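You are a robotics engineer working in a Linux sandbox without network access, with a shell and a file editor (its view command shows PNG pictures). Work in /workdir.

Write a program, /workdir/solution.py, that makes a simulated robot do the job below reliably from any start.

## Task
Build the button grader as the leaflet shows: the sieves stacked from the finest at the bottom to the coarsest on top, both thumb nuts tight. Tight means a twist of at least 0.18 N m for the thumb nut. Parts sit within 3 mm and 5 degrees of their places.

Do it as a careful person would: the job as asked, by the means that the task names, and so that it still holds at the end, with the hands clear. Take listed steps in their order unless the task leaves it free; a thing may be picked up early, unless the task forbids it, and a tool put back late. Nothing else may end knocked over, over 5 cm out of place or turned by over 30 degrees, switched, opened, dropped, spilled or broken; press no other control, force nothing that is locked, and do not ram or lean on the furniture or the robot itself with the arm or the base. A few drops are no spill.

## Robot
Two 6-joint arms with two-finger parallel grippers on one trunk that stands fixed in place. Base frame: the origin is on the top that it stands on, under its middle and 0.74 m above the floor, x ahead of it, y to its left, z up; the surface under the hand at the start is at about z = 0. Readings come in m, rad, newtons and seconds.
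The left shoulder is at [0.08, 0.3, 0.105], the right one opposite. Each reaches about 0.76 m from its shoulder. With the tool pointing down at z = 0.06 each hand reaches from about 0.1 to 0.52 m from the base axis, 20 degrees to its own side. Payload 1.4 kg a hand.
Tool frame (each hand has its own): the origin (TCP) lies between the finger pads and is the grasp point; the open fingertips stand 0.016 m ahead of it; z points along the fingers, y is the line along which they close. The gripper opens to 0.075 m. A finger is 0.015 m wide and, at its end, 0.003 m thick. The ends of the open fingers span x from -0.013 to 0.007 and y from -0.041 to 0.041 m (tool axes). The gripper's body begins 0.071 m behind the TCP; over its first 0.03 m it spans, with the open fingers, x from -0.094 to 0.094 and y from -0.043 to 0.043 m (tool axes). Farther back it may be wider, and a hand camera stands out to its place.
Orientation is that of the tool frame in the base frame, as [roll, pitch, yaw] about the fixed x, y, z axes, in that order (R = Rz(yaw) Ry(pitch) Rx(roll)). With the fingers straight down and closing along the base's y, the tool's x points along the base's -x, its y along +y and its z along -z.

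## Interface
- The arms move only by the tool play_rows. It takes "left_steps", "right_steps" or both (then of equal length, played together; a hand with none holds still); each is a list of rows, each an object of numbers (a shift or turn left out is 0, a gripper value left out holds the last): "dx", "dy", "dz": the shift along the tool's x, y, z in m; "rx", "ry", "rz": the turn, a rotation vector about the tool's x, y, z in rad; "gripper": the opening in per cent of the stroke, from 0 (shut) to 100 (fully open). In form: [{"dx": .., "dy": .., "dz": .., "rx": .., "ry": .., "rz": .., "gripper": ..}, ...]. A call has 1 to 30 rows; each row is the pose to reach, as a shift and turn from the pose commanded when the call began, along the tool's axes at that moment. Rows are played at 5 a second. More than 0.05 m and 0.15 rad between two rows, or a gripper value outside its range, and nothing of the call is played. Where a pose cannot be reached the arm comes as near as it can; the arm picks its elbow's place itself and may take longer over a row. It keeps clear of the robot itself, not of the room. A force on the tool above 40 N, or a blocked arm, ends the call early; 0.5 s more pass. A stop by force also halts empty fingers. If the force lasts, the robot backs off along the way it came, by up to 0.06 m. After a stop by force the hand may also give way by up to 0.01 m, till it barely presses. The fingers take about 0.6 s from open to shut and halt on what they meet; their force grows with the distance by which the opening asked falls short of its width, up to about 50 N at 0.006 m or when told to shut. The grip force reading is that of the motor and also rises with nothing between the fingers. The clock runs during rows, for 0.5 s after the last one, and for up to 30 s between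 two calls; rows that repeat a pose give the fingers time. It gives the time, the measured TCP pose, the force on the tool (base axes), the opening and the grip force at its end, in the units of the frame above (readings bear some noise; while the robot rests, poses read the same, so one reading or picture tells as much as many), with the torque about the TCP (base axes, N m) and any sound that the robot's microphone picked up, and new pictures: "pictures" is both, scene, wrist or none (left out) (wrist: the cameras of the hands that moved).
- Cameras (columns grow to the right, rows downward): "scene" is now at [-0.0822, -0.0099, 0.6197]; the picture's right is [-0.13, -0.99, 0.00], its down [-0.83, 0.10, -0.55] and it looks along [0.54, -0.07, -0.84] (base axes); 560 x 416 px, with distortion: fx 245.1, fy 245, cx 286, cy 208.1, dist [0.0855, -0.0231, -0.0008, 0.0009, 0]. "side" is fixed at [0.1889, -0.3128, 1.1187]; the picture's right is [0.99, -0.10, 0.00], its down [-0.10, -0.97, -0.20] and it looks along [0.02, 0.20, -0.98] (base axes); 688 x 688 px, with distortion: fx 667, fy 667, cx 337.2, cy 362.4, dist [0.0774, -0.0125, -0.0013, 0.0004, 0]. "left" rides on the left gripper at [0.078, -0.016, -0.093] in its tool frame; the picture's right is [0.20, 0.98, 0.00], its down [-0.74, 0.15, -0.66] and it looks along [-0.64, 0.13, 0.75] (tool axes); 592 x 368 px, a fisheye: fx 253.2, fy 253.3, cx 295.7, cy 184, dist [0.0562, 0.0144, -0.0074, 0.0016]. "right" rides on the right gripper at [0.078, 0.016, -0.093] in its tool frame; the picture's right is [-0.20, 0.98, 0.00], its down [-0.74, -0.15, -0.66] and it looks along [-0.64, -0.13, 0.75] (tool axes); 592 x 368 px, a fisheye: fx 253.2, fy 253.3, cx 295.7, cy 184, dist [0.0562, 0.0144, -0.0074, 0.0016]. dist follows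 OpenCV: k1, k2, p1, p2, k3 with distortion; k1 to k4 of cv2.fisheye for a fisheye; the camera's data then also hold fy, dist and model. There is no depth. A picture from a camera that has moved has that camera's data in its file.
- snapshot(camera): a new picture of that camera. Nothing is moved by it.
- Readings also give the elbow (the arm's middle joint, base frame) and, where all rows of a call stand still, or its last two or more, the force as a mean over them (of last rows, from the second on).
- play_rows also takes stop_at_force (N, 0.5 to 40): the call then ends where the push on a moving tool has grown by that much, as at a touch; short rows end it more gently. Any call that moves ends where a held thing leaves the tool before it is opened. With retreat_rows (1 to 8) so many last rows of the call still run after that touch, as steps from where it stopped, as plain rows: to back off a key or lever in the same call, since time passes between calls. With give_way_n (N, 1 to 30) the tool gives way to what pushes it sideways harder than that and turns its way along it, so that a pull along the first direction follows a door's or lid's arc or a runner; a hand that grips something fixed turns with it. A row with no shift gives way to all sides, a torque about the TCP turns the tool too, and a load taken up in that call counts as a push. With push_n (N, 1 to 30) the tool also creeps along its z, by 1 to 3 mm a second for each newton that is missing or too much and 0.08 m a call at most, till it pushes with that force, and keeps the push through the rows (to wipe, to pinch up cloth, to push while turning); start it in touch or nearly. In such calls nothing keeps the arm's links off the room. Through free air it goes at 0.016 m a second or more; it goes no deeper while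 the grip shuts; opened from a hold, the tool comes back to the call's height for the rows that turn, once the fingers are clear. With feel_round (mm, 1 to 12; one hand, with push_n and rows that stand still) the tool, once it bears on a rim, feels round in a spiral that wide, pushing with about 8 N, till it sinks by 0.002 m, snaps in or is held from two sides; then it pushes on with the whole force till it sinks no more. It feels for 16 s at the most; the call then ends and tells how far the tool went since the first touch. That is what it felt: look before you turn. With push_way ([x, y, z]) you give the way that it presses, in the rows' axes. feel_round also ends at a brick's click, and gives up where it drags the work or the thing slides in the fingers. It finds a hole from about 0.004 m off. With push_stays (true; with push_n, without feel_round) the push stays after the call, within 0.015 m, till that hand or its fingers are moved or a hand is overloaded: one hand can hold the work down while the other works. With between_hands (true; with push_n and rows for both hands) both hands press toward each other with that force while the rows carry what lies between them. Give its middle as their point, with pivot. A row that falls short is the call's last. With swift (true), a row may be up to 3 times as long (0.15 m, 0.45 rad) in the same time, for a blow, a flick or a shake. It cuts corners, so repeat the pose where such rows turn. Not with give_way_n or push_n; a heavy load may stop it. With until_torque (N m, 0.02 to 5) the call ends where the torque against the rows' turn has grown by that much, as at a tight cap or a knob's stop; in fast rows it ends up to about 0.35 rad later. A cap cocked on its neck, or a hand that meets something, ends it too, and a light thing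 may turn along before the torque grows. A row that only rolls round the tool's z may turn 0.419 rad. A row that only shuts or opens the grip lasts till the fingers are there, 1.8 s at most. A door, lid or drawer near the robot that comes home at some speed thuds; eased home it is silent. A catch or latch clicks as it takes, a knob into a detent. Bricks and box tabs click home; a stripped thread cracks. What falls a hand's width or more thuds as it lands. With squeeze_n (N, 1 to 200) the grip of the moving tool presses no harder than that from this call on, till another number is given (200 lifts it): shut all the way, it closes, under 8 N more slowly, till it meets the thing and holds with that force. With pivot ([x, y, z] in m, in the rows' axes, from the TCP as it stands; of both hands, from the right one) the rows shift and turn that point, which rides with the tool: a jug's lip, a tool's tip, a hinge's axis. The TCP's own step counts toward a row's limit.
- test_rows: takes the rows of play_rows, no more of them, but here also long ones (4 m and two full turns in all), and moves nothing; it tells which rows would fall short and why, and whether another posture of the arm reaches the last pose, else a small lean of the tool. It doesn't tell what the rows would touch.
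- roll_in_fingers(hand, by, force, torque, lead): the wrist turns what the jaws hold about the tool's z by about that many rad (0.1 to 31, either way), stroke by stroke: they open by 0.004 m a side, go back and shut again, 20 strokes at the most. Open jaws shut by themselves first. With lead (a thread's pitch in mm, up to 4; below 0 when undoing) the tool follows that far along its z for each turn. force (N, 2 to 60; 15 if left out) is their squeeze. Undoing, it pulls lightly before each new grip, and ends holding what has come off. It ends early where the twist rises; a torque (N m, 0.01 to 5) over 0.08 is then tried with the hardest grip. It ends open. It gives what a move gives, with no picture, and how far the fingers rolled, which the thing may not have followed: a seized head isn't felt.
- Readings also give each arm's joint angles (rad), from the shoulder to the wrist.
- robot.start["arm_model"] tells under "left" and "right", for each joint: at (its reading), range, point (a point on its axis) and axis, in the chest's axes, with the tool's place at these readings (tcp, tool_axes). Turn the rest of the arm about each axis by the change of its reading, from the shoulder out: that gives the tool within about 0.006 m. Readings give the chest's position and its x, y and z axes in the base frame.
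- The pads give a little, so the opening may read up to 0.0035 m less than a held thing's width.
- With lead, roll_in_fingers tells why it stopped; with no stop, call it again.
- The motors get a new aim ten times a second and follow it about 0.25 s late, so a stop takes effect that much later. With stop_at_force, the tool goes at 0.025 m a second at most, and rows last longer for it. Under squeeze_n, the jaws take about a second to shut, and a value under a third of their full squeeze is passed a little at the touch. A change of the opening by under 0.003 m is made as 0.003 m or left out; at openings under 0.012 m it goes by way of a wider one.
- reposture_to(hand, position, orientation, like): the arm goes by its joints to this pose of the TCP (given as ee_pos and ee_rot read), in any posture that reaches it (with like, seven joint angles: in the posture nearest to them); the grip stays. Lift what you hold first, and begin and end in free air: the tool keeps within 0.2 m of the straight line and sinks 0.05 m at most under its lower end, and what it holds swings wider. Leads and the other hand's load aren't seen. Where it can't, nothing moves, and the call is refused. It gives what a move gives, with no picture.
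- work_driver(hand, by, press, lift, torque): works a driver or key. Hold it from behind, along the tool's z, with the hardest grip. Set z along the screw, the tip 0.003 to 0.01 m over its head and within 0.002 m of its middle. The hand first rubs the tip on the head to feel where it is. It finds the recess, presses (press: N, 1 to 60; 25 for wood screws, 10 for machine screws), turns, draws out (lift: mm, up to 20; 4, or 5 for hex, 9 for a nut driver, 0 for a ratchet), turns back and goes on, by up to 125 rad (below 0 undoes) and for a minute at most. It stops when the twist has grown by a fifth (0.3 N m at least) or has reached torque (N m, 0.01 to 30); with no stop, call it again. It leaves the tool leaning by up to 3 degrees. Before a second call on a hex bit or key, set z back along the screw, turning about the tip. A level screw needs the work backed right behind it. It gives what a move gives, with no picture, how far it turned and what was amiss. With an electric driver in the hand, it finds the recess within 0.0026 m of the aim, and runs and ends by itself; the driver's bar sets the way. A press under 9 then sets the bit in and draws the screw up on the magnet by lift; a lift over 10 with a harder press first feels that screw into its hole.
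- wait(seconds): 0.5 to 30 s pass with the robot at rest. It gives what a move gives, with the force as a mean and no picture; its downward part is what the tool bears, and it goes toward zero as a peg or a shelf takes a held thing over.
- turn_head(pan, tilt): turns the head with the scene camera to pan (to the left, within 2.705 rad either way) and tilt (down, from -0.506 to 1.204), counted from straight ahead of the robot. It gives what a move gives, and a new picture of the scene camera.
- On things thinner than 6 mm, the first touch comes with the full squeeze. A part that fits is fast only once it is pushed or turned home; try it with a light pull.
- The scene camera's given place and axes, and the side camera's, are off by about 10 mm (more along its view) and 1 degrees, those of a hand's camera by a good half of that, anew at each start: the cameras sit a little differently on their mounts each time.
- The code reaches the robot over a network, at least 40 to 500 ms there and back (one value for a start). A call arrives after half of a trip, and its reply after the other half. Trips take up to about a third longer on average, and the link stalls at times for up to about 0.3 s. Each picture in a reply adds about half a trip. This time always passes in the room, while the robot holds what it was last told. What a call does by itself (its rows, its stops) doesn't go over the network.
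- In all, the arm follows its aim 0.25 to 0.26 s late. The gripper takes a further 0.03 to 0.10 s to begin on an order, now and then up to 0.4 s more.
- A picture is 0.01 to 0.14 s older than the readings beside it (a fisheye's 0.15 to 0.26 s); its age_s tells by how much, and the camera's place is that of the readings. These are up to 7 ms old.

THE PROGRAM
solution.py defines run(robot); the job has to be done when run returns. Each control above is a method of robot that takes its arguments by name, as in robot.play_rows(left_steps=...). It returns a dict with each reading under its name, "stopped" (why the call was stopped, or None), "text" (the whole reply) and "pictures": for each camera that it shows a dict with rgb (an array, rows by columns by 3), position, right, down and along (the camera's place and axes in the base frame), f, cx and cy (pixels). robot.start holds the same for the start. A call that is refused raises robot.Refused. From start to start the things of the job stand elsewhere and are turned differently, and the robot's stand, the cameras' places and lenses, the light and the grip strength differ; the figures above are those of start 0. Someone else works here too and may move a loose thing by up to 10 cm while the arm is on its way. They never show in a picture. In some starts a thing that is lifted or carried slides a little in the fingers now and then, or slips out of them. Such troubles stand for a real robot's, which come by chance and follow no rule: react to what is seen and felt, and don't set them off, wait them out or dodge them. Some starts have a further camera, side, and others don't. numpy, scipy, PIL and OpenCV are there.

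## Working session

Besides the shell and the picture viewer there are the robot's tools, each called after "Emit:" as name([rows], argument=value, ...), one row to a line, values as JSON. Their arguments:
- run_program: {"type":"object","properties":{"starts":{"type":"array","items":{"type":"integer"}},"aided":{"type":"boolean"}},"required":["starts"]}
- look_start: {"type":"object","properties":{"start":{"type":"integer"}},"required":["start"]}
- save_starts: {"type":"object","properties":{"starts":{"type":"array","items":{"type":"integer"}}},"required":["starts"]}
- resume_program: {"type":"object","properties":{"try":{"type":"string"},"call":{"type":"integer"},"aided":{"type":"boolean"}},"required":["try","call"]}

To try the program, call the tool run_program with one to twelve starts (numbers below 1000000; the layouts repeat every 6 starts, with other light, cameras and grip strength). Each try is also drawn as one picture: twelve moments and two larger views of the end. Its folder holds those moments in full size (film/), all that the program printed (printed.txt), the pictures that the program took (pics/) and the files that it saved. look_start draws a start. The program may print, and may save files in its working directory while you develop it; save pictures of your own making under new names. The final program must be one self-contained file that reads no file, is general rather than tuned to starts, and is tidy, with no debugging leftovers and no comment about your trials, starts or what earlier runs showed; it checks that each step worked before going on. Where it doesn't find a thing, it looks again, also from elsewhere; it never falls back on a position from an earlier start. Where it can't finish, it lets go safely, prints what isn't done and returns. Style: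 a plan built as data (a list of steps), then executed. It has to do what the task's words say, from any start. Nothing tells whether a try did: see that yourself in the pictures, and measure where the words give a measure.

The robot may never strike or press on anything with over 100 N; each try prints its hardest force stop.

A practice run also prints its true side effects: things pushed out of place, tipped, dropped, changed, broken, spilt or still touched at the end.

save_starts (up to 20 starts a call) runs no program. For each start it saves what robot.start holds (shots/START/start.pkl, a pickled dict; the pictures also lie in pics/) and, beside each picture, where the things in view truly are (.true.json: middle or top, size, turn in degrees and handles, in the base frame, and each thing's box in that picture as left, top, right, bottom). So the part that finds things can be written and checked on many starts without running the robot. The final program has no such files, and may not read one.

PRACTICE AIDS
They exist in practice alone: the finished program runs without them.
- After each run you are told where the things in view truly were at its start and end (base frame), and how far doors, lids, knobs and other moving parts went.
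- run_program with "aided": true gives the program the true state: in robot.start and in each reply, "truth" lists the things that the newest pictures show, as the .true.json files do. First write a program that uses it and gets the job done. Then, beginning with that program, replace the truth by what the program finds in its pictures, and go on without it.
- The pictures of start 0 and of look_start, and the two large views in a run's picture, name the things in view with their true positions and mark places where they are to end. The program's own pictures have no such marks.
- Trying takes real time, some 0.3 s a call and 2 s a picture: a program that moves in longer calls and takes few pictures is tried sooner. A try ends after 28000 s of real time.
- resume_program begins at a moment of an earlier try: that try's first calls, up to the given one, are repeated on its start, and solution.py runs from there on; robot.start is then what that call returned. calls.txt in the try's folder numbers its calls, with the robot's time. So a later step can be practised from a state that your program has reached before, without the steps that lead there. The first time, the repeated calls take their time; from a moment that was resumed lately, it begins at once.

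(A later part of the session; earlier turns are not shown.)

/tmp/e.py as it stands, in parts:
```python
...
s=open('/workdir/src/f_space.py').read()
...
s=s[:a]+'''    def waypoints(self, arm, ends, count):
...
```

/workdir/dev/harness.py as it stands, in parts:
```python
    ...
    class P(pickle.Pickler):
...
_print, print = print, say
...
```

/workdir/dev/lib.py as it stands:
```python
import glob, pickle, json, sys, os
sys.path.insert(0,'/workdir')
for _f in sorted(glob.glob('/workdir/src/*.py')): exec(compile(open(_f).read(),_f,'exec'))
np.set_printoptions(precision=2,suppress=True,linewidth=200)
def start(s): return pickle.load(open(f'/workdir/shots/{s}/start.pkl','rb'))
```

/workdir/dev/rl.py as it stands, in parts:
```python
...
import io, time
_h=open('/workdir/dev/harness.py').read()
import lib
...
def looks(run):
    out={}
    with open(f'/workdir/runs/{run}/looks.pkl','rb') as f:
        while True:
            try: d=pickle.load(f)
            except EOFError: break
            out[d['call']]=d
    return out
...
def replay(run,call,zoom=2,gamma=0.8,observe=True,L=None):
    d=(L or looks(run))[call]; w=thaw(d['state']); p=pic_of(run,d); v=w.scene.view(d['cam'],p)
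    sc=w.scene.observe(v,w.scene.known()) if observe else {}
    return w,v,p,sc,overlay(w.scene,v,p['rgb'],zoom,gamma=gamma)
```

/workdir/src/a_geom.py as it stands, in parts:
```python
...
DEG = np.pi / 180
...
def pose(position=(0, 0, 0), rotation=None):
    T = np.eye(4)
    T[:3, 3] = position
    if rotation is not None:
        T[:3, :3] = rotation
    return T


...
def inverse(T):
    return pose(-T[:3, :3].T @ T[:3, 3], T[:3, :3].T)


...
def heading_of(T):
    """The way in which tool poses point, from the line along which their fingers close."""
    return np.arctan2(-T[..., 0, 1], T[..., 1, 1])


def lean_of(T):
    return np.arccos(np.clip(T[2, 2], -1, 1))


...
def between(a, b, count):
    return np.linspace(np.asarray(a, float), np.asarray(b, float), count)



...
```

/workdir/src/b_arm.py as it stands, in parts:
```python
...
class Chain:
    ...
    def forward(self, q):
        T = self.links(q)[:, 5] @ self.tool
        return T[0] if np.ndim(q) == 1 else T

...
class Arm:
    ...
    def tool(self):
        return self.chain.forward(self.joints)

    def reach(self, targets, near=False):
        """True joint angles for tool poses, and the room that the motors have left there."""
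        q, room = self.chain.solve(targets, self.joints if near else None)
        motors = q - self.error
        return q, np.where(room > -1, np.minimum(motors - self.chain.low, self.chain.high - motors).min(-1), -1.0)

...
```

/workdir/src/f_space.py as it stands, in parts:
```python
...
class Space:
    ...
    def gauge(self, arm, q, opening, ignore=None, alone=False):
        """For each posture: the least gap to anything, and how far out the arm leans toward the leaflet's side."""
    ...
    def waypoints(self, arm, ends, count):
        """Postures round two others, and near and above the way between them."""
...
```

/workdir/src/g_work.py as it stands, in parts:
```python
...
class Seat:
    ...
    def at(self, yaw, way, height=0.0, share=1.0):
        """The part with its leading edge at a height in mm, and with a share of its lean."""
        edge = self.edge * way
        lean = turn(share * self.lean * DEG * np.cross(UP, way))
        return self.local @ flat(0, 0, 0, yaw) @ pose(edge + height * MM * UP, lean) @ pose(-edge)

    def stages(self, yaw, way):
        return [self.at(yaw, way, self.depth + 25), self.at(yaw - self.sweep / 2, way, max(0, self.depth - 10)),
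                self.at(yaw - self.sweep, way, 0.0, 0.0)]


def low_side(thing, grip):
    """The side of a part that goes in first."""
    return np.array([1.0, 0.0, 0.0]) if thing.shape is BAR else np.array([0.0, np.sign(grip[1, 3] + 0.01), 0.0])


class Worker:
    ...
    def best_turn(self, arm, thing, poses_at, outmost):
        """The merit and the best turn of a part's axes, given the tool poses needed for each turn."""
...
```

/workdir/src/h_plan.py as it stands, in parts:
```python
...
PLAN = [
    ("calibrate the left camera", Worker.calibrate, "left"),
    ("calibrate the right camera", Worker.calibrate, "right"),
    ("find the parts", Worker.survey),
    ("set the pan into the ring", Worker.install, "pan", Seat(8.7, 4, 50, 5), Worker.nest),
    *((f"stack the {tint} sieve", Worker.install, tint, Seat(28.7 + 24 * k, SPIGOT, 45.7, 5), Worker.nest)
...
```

```bash
cd /workdir; cat > /tmp/c.py <<'E'
import sys; sys.path.insert(0,'/workdir/dev')
from rl import *
np.set_printoptions(precision=3,floatmode='fixed')
for run,call in (('019_start1',102),('019_start4',268)):
    L=looks(run); c=max(k for k in L if k<=int(call)); w,v,p,sc,im=replay(run,c,L=L)
    a=[a for a in w.arms.values() if a.held][0]; t=a.held
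    seat=[s for s in PLAN if len(s)>2 and s[2]==t.name][0][3]; way=low_side(t,inverse(t.local))
    m,yaw=w.best_turn(a,t,lambda yaw:[w.base.pose@s@inverse(t.local) for s in seat.stages(yaw,way)],0.42)
    T=w.base.pose@seat.at(yaw,way,seat.depth+25)@inverse(t.local); q,r=a.reach(T)
    print('start',a.tool[:3,3],heading_of(a.tool)/DEG,t.pose[:3,3],'goal',T[:3,3],heading_of(T)/DEG,180-lean_of(T)/DEG,'base',w.base.pose[:3,3])
    ends=np.array([a.joints,q]); N=w.space.waypoints(a,ends,300); g,l=w.space.gauge(a,N,a.opening); print(len(N),(g>0.014).sum(),((g>0.014)&(l<0.42)).sum())
    N=N[(g>0.014)]; P=a.chain.forward(N)
    for e in ends:
        ok=[w.space.gauge(a,between(e,n,20),a.opening)[0].min()>0.012 for n in N]
        print(sum(ok)); 
        if sum(ok)<40: print(np.c_[P[ok][:,:3,3],heading_of(P[ok])/DEG,180-np.arccos(P[ok][:,2,2])/DEG])
E
python3 /tmp/c.py
```

```text
start [0.333 0.209 0.079] -30.385722160739398 [0.360 0.250 0.051] goal [ 0.189 -0.086  0.089] -68.20734596987246 31.172400091383167 base [ 0.238 -0.072  0.000]
378 229 217
186
26
[[  0.189  -0.086   0.109 -68.207  31.172]
 [  0.189  -0.086   0.139 -68.207  31.172]
 [  0.189  -0.086   0.169 -68.207  31.172]
 [  0.189  -0.086   0.199 -68.207  31.172]
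 [  0.149  -0.085   0.089 -68.207  31.172]
 [  0.150  -0.081   0.129 -68.207  31.172]
 [  0.116  -0.055   0.089 -68.207  31.172]
 [  0.115  -0.056   0.129 -68.207  31.172]
 [  0.194  -0.082   0.098 -65.037  31.034]
 [  0.223  -0.079   0.099 -70.450  31.034]
 [  0.190  -0.072   0.122 -72.045  31.034]
 [  0.156  -0.069   0.164 -55.355  31.034]
 [  0.198  -0.090   0.209 -48.502  31.034]
 [  0.211  -0.076   0.148 -68.387  31.034]
 [  0.168  -0.072   0.265 -68.532  30.982]
 [  0.207  -0.073   0.138 -70.231  31.034]
 [  0.170  -0.087   0.105 -78.444  31.034]
 [  0.152  -0.073   0.105 -66.174  30.803]
 [  0.129  -0.001   0.290 -87.316  31.034]
 [  0.182  -0.081   0.142 -61.711  30.830]
 [  0.193  -0.072   0.141 -68.257  31.034]
 [  0.115  -0.071   0.164 -81.605  31.034]
 [  0.203  -0.079   0.119 -70.779  31.034]
 [  0.162  -0.071   0.089 -71.849  30.982]
 [  0.206  -0.068   0.148 -76.358  31.034]
 [  0.082  -0.048   0.175 -78.953  31.034]]
start [ 0.453 -0.059  0.075] 44.36428559780777 [ 0.490 -0.092  0.048] goal [0.280 0.090 0.159] 82.77856119089732 24.841679812967783 base [0.330 0.087 0.000]
221 155 54
115
32
[[  0.280   0.090   0.179  82.779  24.842]
 [  0.280   0.090   0.209  82.779  24.842]
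 [  0.242   0.102   0.159  82.779  24.842]
 [  0.244   0.072   0.159  82.779  24.842]
 [  0.317   0.077   0.159  82.779  24.842]
 [  0.240   0.083   0.199  82.779  24.842]
 [  0.200   0.088   0.159  82.779  24.842]
 [  0.203   0.113   0.199  82.779  24.842]
 [  0.209   0.052   0.199  82.779  24.842]
 [  0.150   0.105   0.159  82.779  24.842]
 [  0.177   0.009   0.159  82.779  24.842]
 [  0.152   0.064   0.199  82.779  24.842]
 [  0.206   0.081   0.172  69.017  24.621]
 [  0.206   0.060   0.220  75.220  24.621]
 [  0.255   0.079   0.177  93.837  24.552]
 [  0.294   0.116   0.185  66.796  24.621]
 [  0.296   0.097   0.185  82.651  24.621]
 [  0.215   0.015   0.223 103.009  24.621]
 [  0.283   0.099   0.174  82.733  24.621]
 [  0.212   0.109   0.215  83.709  24.621]
 [  0.254   0.062   0.170  85.194  24.621]
 [  0.246   0.069   0.164  80.193  24.621]
 [  0.266   0.072   0.176  89.969  24.621]
 [  0.241   0.094   0.204  72.071  24.621]
 [  0.247   0.095   0.198  86.641  24.621]
 [  0.252   0.107   0.162  70.850  24.621]
 [  0.278   0.072   0.186  88.598  24.621]
 [  0.223   0.108   0.184  79.438  24.621]
 [  0.285   0.072   0.163  86.119  24.621]
 [  0.240   0.089   0.171  83.560  24.416]
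 [  0.198   0.106   0.192  81.127  24.621]
 [  0.314   0.090   0.159  83.346  24.621]]
```

```bash
cd /workdir && ls -la . src dev && wc -l src/*.py && cat build.sh && cat src/a_geom.py src/b_arm.py
```

```text
.:
total 148
drwxr-xr-x 10 agent agent  4096 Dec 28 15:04 .
drwxr-xr-x 22 root  root   4096 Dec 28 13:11 ..
drwxr-xr-x  2 agent agent  4096 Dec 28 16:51 __pycache__
-rwxr-xr-x  1 agent agent   300 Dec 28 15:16 build.sh
drwxr-xr-x  3 agent agent  4096 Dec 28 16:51 dev
-rwxr-xr-x  1 agent agent   134 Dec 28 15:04 lg.sh
-rw-r--r--  1 agent agent   643 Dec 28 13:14 mont.py
drwxr-xr-x  2 agent agent  4096 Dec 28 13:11 pics
drwxr-xr-x 29 agent agent  4096 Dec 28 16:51 runs
drwxr-xr-x 22 agent agent  4096 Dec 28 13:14 shots
-rw-r--r--  1 agent agent 87282 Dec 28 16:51 solution.py
drwxr-xr-x  2 agent agent  4096 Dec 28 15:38 src
drwxr-xr-x  3 agent agent  4096 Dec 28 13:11 start0
drwxr-xr-x  2 agent agent  4096 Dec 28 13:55 view
-rwxr-xr-x  1 agent agent    70 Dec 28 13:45 xb.sh

dev:
total 1704
drwxr-xr-x  3 agent agent    4096 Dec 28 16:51 .
drwxr-xr-x 10 agent agent    4096 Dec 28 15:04 ..
-rw-r--r--  1 agent agent     187 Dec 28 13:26 base.py
-rw-r--r--  1 agent agent    2043 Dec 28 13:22 cam0.py
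-rw-r--r--  1 agent agent 1423005 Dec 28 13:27 campose.pkl
-rw-r--r--  1 agent agent    4988 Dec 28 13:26 campose.py
-rw-r--r--  1 agent agent  129058 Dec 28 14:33 cams.pkl
-rw-r--r--  1 agent agent     515 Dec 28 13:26 col.py
-rw-r--r--  1 agent agent    5956 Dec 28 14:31 dims.py
-rw-r--r--  1 agent agent    6463 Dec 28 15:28 dims2.py
-rw-r--r--  1 agent agent    1837 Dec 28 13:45 e1.py
-rw-r--r--  1 agent agent    1833 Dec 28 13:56 e2.py
-rw-r--r--  1 agent agent    1184 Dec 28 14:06 e3.py
-rw-r--r--  1 agent agent     151 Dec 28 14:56 ed.py
-rw-r--r--  1 agent agent    1873 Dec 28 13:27 errfit.py
-rw-r--r--  1 agent agent     864 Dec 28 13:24 finger.pkl
-rw-r--r--  1 agent agent    3700 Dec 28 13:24 finger_ba.py
-rw-r--r--  1 agent agent    1895 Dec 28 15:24 fr2.py
-rw-r--r--  1 agent agent     443 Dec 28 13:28 fric.py
-rw-r--r--  1 agent agent    1944 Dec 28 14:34 gauge.py
-rw-r--r--  1 agent agent    2412 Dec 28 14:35 gauge2.py
-rw-r--r--  1 agent agent    5955 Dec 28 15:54 harness.py
-rw-r--r--  1 agent agent    1517 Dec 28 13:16 kin0.py
-rw-r--r--  1 agent agent     294 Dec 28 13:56 lib.py
-rw-r--r--  1 agent agent    1261 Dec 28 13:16 mv0.py
-rw-r--r--  1 agent agent     741 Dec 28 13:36 plot.py
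-rw-r--r--  1 agent agent    1358 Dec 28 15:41 rl.py
-rw-r--r--  1 agent agent    1081 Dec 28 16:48 rt.py
-rw-r--r--  1 agent agent     594 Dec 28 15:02 sh.py
drwxr-xr-x  2 agent agent    4096 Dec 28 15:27 src_bak1
-rw-r--r--  1 agent agent     501 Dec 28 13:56 t1.py
-rw-r--r--  1 agent agent    1260 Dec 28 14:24 t2.py
-rw-r--r--  1 agent agent     684 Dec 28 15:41 t3.py
-rw-r--r--  1 agent agent    1342 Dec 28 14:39 t4.py
-rw-r--r--  1 agent agent    2030 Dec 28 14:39 t5.py
-rw-r--r--  1 agent agent    1099 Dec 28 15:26 t6.py
-rw-r--r--  1 agent agent     740 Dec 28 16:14 tr.py
-rw-r--r--  1 agent agent    4679 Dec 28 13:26 trk0.py
-rw-r--r--  1 agent agent    1675 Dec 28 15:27 vis.py
-rw-r--r--  1 agent agent     942 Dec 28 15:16 x1.py
-rw-r--r--  1 agent agent    1159 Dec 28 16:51 x2.py
-rw-r--r--  1 agent agent    1730 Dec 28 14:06 xlib.py
-rw-r--r--  1 agent agent     835 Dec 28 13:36 z_exp_old.py

src:
total 108
drwxr-xr-x  2 agent agent  4096 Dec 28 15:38 .
drwxr-xr-x 10 agent agent  4096 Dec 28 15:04 ..
-rw-r--r--  1 agent agent  3257 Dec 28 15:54 a_geom.py
-rw-r--r--  1 agent agent 12329 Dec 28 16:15 b_arm.py
-rw-r--r--  1 agent agent  8323 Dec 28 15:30 c_shapes.py
-rw-r--r--  1 agent agent  6136 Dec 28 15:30 d_view.py
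-rw-r--r--  1 agent agent 21132 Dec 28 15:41 e_scene.py
-rw-r--r--  1 agent agent  8969 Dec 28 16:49 f_space.py
-rw-r--r--  1 agent agent 18793 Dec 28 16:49 g_work.py
-rw-r--r--  1 agent agent  1212 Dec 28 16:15 h_plan.py
  139 src/a_geom.py
  245 src/b_arm.py
  147 src/c_shapes.py
  118 src/d_view.py
  431 src/e_scene.py
  158 src/f_space.py
  377 src/g_work.py
   35 src/h_plan.py
 1650 total
#!/bin/sh
# usage: build.sh            -> final solution
#        build.sh "dict(...)" -> with the development harness
cd /workdir
cat src/*.py > solution.py
if [ -n "$1" ]; then printf '\nCONFIG = %s\n' "$1" >> solution.py; cat dev/harness.py $2 >> solution.py; fi
python3 -m py_compile solution.py
import itertools

import cv2
import numpy as np
from scipy.sparse.csgraph import dijkstra
from scipy.spatial.distance import cdist
from scipy.spatial.transform import Rotation

MM = 1e-3
DEG = np.pi / 180
HANDS = ("left", "right")
UP = np.array([0.0, 0.0, 1.0])


class Trouble(Exception):
    """A step did not work."""


# ---------------------------------------------------------------- geometry

def pose(position=(0, 0, 0), rotation=None):
    T = np.eye(4)
    T[:3, 3] = position
    if rotation is not None:
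        T[:3, :3] = rotation
    return T


def turn(vector):
    return cv2.Rodrigues(np.array(vector, float))[0]


def turn_of(R):
    return Rotation.from_matrix(R).as_rotvec()


def twist(x):
    return pose(x[:3], turn(x[3:6]))


def twist_of(T):
    return np.r_[T[:3, 3], turn_of(T[:3, :3])]


def inverse(T):
    return pose(-T[:3, :3].T @ T[:3, 3], T[:3, :3].T)


def adjoint(T):
    R = T[:3, :3]
    return np.block([[R, np.cross(T[:3, 3], R.T).T], [np.zeros((3, 3)), R]])


def apply(T, points):
    return np.asarray(points) @ T[:3, :3].T + T[:3, 3]


def shifted(T, by):
    return pose(by) @ T


def raised(T, by):
    return shifted(T, by * UP)


def flat(x, y, z=0.0, yaw=0.0):
    return pose((x, y, z), turn((0, 0, yaw)))


def yaw_of(T):
    return np.arctan2(T[1, 0] - T[0, 1], T[0, 0] + T[1, 1])


def heading_of(T):
    """The way in which tool poses point, from the line along which their fingers close."""
    return np.arctan2(-T[..., 0, 1], T[..., 1, 1])


def lean_of(T):
    return np.arccos(np.clip(T[2, 2], -1, 1))


def wrap(angle, period=2 * np.pi):
    return (angle + period / 2) % period - period / 2


def norm(v):
    return np.sqrt((np.asarray(v) ** 2).sum(-1))


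def unit(v):
    return v / (norm(v)[..., None] + 1e-12)


def nearest_rotation(M):
    u, _, vt = np.linalg.svd(M)
    return u @ vt


def tool_pose(position, yaw, tilt):
    """Fingers down and leaning by tilt toward the heading yaw; they close along a level line."""
    return pose(position, turn((0, 0, yaw)) @ turn((0, -tilt, 0)) @ np.diag([-1.0, 1.0, -1.0]))


def circle(radius, z, count, phase=0.0):
    a = phase + np.arange(count) * 2 * np.pi / count
    return np.stack([radius * np.cos(a), radius * np.sin(a), np.full(count, z)], 1)


def between(a, b, count):
    return np.linspace(np.asarray(a, float), np.asarray(b, float), count)



def spread(shift, lift, lean, yaw):
    """Deviations or tolerances of a pose, from mm and degrees."""
    return np.array([shift * MM, shift * MM, lift * MM, lean * DEG, lean * DEG, yaw * DEG])


def miss_of(T, target, point=(0, 0, 0)):
    """The shift of a point of a pose, and the turn, that lead to a target."""
    return np.r_[apply(target, point) - apply(T, point), turn_of(target[:3, :3] @ T[:3, :3].T)]


def close(miss, within):
    share = np.abs(miss) / within
    return max(norm(share[:2]), share[2], norm(share[3:5]), share[5]) < 1


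def straight(start, target):
    x = twist_of(inverse(start) @ target)
    return [start @ twist(x * t) for t in np.linspace(0, 1, int(2 + norm(x[:3]) / 0.015 + norm(x[3:]) / 0.1))[1:]]


def about(point, yaw):
    """A turn about the upright line through a point."""
    return flat(*point[:2], 0.0, yaw) @ flat(-point[0], -point[1])


# ---------------------------------------------------------------- the arms

JOINTS = [0, 1, 3, 4, 5, 6]
FRICTION_LAG = np.array([0.4, 0.85, 0.95, 1.3, 1.05, 0.7]) * DEG
BACKLASH = np.array([0.17, 0.0, 0.0, 0.13, 0.28, 0.2]) * DEG
FULL_OPENING = 0.075


class Chain:
    """Kinematics of one arm, for many postures at once."""

    def __init__(self, model, chest):
        self.home = np.array(model["at"])[JOINTS]
        self.low, self.high = np.array(model["range"])[JOINTS].T
        self.points = apply(chest, np.array(model["point"])[JOINTS])
        self.axes = unit(np.array(model["axis"])[JOINTS] @ chest[:3, :3].T)
        self.tool = chest @ pose(model["tcp"], nearest_rotation(np.array(model["tool_axes"]).T))
        self.cross = np.array([np.cross(np.eye(3), a) for a in self.axes])
        self.foot = self.points[0, :2]

    def links(self, q):
        q = np.atleast_2d(q) - self.home
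        frames, T = [], np.eye(4)
        for j, K in enumerate(self.cross):
            R = np.eye(3) + np.sin(q[:, j, None, None]) * K + (1 - np.cos(q[:, j, None, None])) * (K @ K)
            step = np.zeros((len(q), 4, 4))
            step[:, :3, :3], step[:, :3, 3], step[:, 3, 3] = R, self.points[j] - R @ self.points[j], 1
            T = T @ step
            frames.append(T)
        return np.stack(frames, 1)

    def forward(self, q):
        T = self.links(q)[:, 5] @ self.tool
        return T[0] if np.ndim(q) == 1 else T

    def jacobian(self, q):
        """Tool poses, and the TCP's shift and turn (base axes) per joint."""
        L = self.links(q)
        T = L[:, 5] @ self.tool
        axes = np.einsum("njab,jb->nja", L[:, :, :3, :3], self.axes)
        points = np.einsum("njab,jb->nja", L[:, :, :3, :3], self.points) + L[:, :, :3, 3]
        return T, np.concatenate([np.cross(axes, T[:, None, :3, 3] - points), axes], 2).transpose(0, 2, 1)

    def seed(self, T):
        away = T[:, :2, 3] - self.foot
        heading = np.arctan2(away[:, 1], away[:, 0])
        q = np.tile([0.0, 0.2, 1.5, 1.1, np.pi / 2, 0.0], (len(T), 1))
        q[:, 0] = heading * np.sign(self.axes[0, 2])
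        roll = wrap(heading_of(T) - heading)
        q[:, 5] = np.clip(roll * np.sign(self.axes[5, 2]), -2.0, 2.0)
        return q

    def solve(self, targets, seed=None):
        """Joint angles for tool poses, and how far inside the joints' ranges each lies (below 0: out of reach)."""
        T = np.reshape(targets, (-1, 4, 4))
        q = self.seed(T) if seed is None else np.tile(seed, (len(T), 1))
        weight = np.r_[1, 1, 1, 0.25, 0.25, 0.25]
        for _ in range(25):
            F, J = self.jacobian(q)
            error = np.hstack([T[:, :3, 3] - F[:, :3, 3], turn_of(T[:, :3, :3] @ F[:, :3, :3].transpose(0, 2, 1))])
            error, J = error * weight, J * weight[:, None]
            if np.abs(error).max() < 1e-6:
                break
            Jt = J.transpose(0, 2, 1)
            step = np.linalg.solve(Jt @ J + 1e-5 * np.eye(6), Jt @ error[..., None])[..., 0]
            q = np.clip(q + step / np.maximum(1, np.abs(step).max(1, keepdims=True) / 0.4), self.low - 0.3, self.high + 0.3)
        room = np.where(norm(error) < 2e-4, np.minimum(q - self.low, self.high - q).min(1), -1.0)
        return (q[0], room[0]) if np.ndim(targets) == 2 else (q, room)


class Arm:
    """One arm: its readings, its calibration, and rows that make up for the joints' friction."""

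    def __init__(self, name, start):
        self.name = name
        self.side = 1 if name == "left" else -1
        self.chain = Chain(start["arm_model"][name], pose(start["chest position"], np.array(start["chest axes"]).T))
        self.offset = np.zeros(6)
        self.play = np.zeros(6)
        self.slack = np.zeros(6)
        self.lag = np.zeros(6)
        along, right = unit(np.array([-0.643, 0.133 * self.side, 0.754])), np.array([0.203 * self.side, 0.979, 0.0])
        self.mount = pose((0.0775, -0.016 * self.side, -0.0935),
                          nearest_rotation(np.column_stack([right, np.cross(along, right), along])))
        self.rest = self.chain.solve(tool_pose(np.r_[self.chain.foot + (0.2, 0.15 * self.side), 0.24], 0.6 * self.side, 30 * DEG))[0]
        self.held = None
        self.motors = None
        self.read(start)

    def read(self, reply):
        name = self.name
        T = pose(reply[name + "_ee_pos"], Rotation.from_euler("xyz", reply[name + "_ee_rot"]).as_matrix())
        self.motors = self.chain.solve(T, np.array(reply[name + "_joint angles"])[JOINTS])[0]
        self.opening = reply[name + "_opening"]
        self.force = np.array(reply[name + "_wrist_force"])
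        self.torque = np.array(reply[name + "_torque"])

    @property
    def error(self):
        return self.offset + self.play + self.slack

    @property
    def joints(self):
        return self.motors + self.error

    @property
    def tool(self):
        return self.chain.forward(self.joints)

    def reach(self, targets, near=False):
        """True joint angles for tool poses, and the room that the motors have left there."""
        q, room = self.chain.solve(targets, self.joints if near else None)
        motors = q - self.error
        return q, np.where(room > -1, np.minimum(motors - self.chain.low, self.chain.high - motors).min(-1), -1.0)

    def aims(self, path):
        """Motor aims that lead each joint along the path by its backlash and its friction lag."""
        aims, lag, slack, last = [], self.lag, self.slack, self.joints
        for q in path:
            way = np.where(np.abs(q - last) > 0.06 * DEG, np.sign(q - last), 0)
            lag = np.where(way == 0, lag, way * np.maximum(FRICTION_LAG, way * lag))
            slack = np.where(way == 0, slack, -way * BACKLASH)
            last = np.where(way == 0, last, q)
            aims.append(np.clip(last - self.offset - self.play - slack + lag, self.chain.low + 0.002, self.chain.high - 0.002))
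        return np.array(aims)

    def recentre(self, path):
        """After a move through free air each joint trails by its friction; any more is sag, which is discounted."""
        way = np.zeros(6)
        for q in path:
            way = np.where(np.abs(path[-1] - q) > 1.5 * DEG, np.sign(path[-1] - q), way)
        self.slack = np.where(way == 0, self.slack, -way * BACKLASH)
        self.lag = np.where(way == 0, np.clip(self.lag, -1.3 * FRICTION_LAG, 1.3 * FRICTION_LAG),
                            0.4 * self.lag + 0.6 * way * FRICTION_LAG)

    def rows(self, aims, opening):
        start = inverse(self.chain.forward(self.motors + self.lag))
        rows = [dict(zip(("dx", "dy", "dz", "rx", "ry", "rz"), map(float, twist_of(start @ T))))
                for T in self.chain.forward(aims)]
        return rows if opening is None else [dict(row, gripper=float(100 * opening / FULL_OPENING)) for row in rows]

    def spans(self, path):
        """The length of each leg of a joint path, in rows at full speed."""
        T = self.chain.forward(np.asarray(path))
        angles = norm(turn_of(T[1:, :3, :3] @ T[:-1, :3, :3].transpose(0, 2, 1)))
        return np.max([norm(np.diff(T[:, :3, 3], axis=0)) / 0.032, angles / 0.095,
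                       np.abs(np.diff(path, axis=0)).max(1) / 0.12], axis=0)

    def timed(self, path, speed=1.0):
        """A joint path cut into rows, eased in and out."""
        path = np.vstack([self.joints, path])
        fine = np.vstack([between(a, b, 9)[:-1] for a, b in zip(path, path[1:])] + [path[-1]])
        length = np.r_[0, np.cumsum(self.spans(fine) + 1e-9)] / speed
        count = int(np.ceil(length[-1] + min(2.0, 2 * length[-1])))
        pace = np.minimum(1.0, (1 + np.minimum(np.arange(count), np.arange(count)[::-1])) / 3)
        at = np.cumsum(pace) / pace.sum() * length[-1]
        return np.stack([np.interp(at, length, fine[:, j]) for j in range(6)], 1)


class Body:
    """The robot: plays joint paths and keeps the readings."""

    def __init__(self, robot):
        self.robot = robot
        self.arms = {name: Arm(name, robot.start) for name in HANDS}
        self.on_move = None
        self.stopped = None

    def take(self, reply, aims=None):
        self.stopped = reply.get("stopped") or next((reply[key] for key in reply if "out of reach" in key), None)
        for name, arm in self.arms.items():
            if name + "_ee_pos" not in reply:
                continue
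            before, aim = arm.motors, arm.motors + arm.lag
            arm.read(reply)
            travel, driven = np.abs(arm.motors - before), aims is not None and name in aims
            if driven:
                aim = aims[name][-1]
                travel = np.maximum(travel, np.ptp(aims[name], axis=0) - 3 * FRICTION_LAG)
            arm.lag = np.zeros(6) if driven and self.stopped else aim - arm.motors
            arm.slack = np.clip(arm.slack + before - arm.motors, -BACKLASH, BACKLASH)
            if self.on_move:
                self.on_move(arm, travel)
        return reply

    def play(self, arm, aims, opening=None, **options):
        """Play motor aims in as many calls as they need."""
        aims = np.vstack([arm.motors + arm.lag, aims])
        aims = np.vstack([between(a, b, int(2 + span / 1.4))[1:] for a, b, span in zip(aims, aims[1:], arm.spans(aims))])
        for part in np.array_split(aims, -(-len(aims) // 30)):
            self.take(self.robot.play_rows(**{arm.name + "_steps": arm.rows(part, opening)}, **options), {arm.name: part})
            if self.stopped:
                break

    def follow(self, arm, path, speed=1.0, opening=None, free=True, **options):
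        steps = np.vstack([arm.joints, arm.timed(path, speed)])
        self.play(arm, arm.aims(steps[1:]), opening, **options)
        if free and not self.stopped:
            arm.recentre(steps)

    def grip(self, arm, opening, squeeze=200):
        """Work the fingers with all joints unloaded."""
        self.play(arm, between(arm.motors + arm.lag, arm.motors, 5)[[1, 2, 3, 4, 4]], None)
        self.play(arm, np.tile(arm.motors + arm.lag, (3, 1)), opening, squeeze_n=squeeze)

    def trace(self, arm, poses, speed=0.5, **options):
        """Move the tool through poses that lie close together."""
        path, room = arm.reach(np.array(poses), near=True)
        if room.min() < -2 * DEG:
            raise Trouble(f"the {arm.name} hand cannot reach that far")
        self.follow(arm, path, speed, **options)

    def line(self, arm, target, speed=0.5, **options):
        self.trace(arm, straight(arm.tool, target), speed, **options)

    def nudge(self, arm, target, point, within, vigour):
        """Move the few joints that best cancel a small miss, and leave all joints unloaded."""
        T, J = (a[0] for a in arm.chain.jacobian(arm.joints))
        J[:3] += np.cross(J[3:].T, T[:3, :3] @ point).T
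        miss, J = miss_of(T, target, point) / within, J / within[:, None]
        best = (np.inf, None)
        for count in (1, 2, 3, 4, 6):
            for some in map(list, itertools.combinations(range(6), count)):
                step = np.zeros(6)
                step[some] = np.linalg.lstsq(J[:, some], miss, rcond=None)[0]
                scatter = (J[:, some] ** 2).sum(0) @ (0.13 * DEG + 0.1 * np.abs(step[some])) ** 2
                best = min(best, (((J @ step - miss) ** 2).sum() + scatter, step), key=lambda b: b[0])
        way, start = np.sign(best[1]), arm.motors
        step = best[1] + np.abs(way) * (arm.slack + way * BACKLASH)
        push = start + step + way * FRICTION_LAG * vigour
        ramp = between(start + arm.lag, push, 2 + int(np.abs(push - start - arm.lag).max() / (2 * DEG)))[1:]
        self.play(arm, np.clip(np.vstack([ramp, push, push, start + step]), arm.chain.low, arm.chain.high))
        short = np.abs(step) - (arm.motors - start) * way
        return np.where(way == 0, vigour, np.clip(vigour + 0.6 * short / FRICTION_LAG, 0.5, 2.0))

    def settle(self, arm, target, within, tries=5, point=(0, 0, 0)):
        """Nudge until a point of the tool rests at its target; tells whether it does."""
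        vigour = np.ones(6)
        for _ in range(tries):
            if close(miss_of(arm.tool, target, point), within):
                return True
            vigour = self.nudge(arm, target, np.array(point, float), within, vigour)
        return close(miss_of(arm.tool, target, point), within)
```

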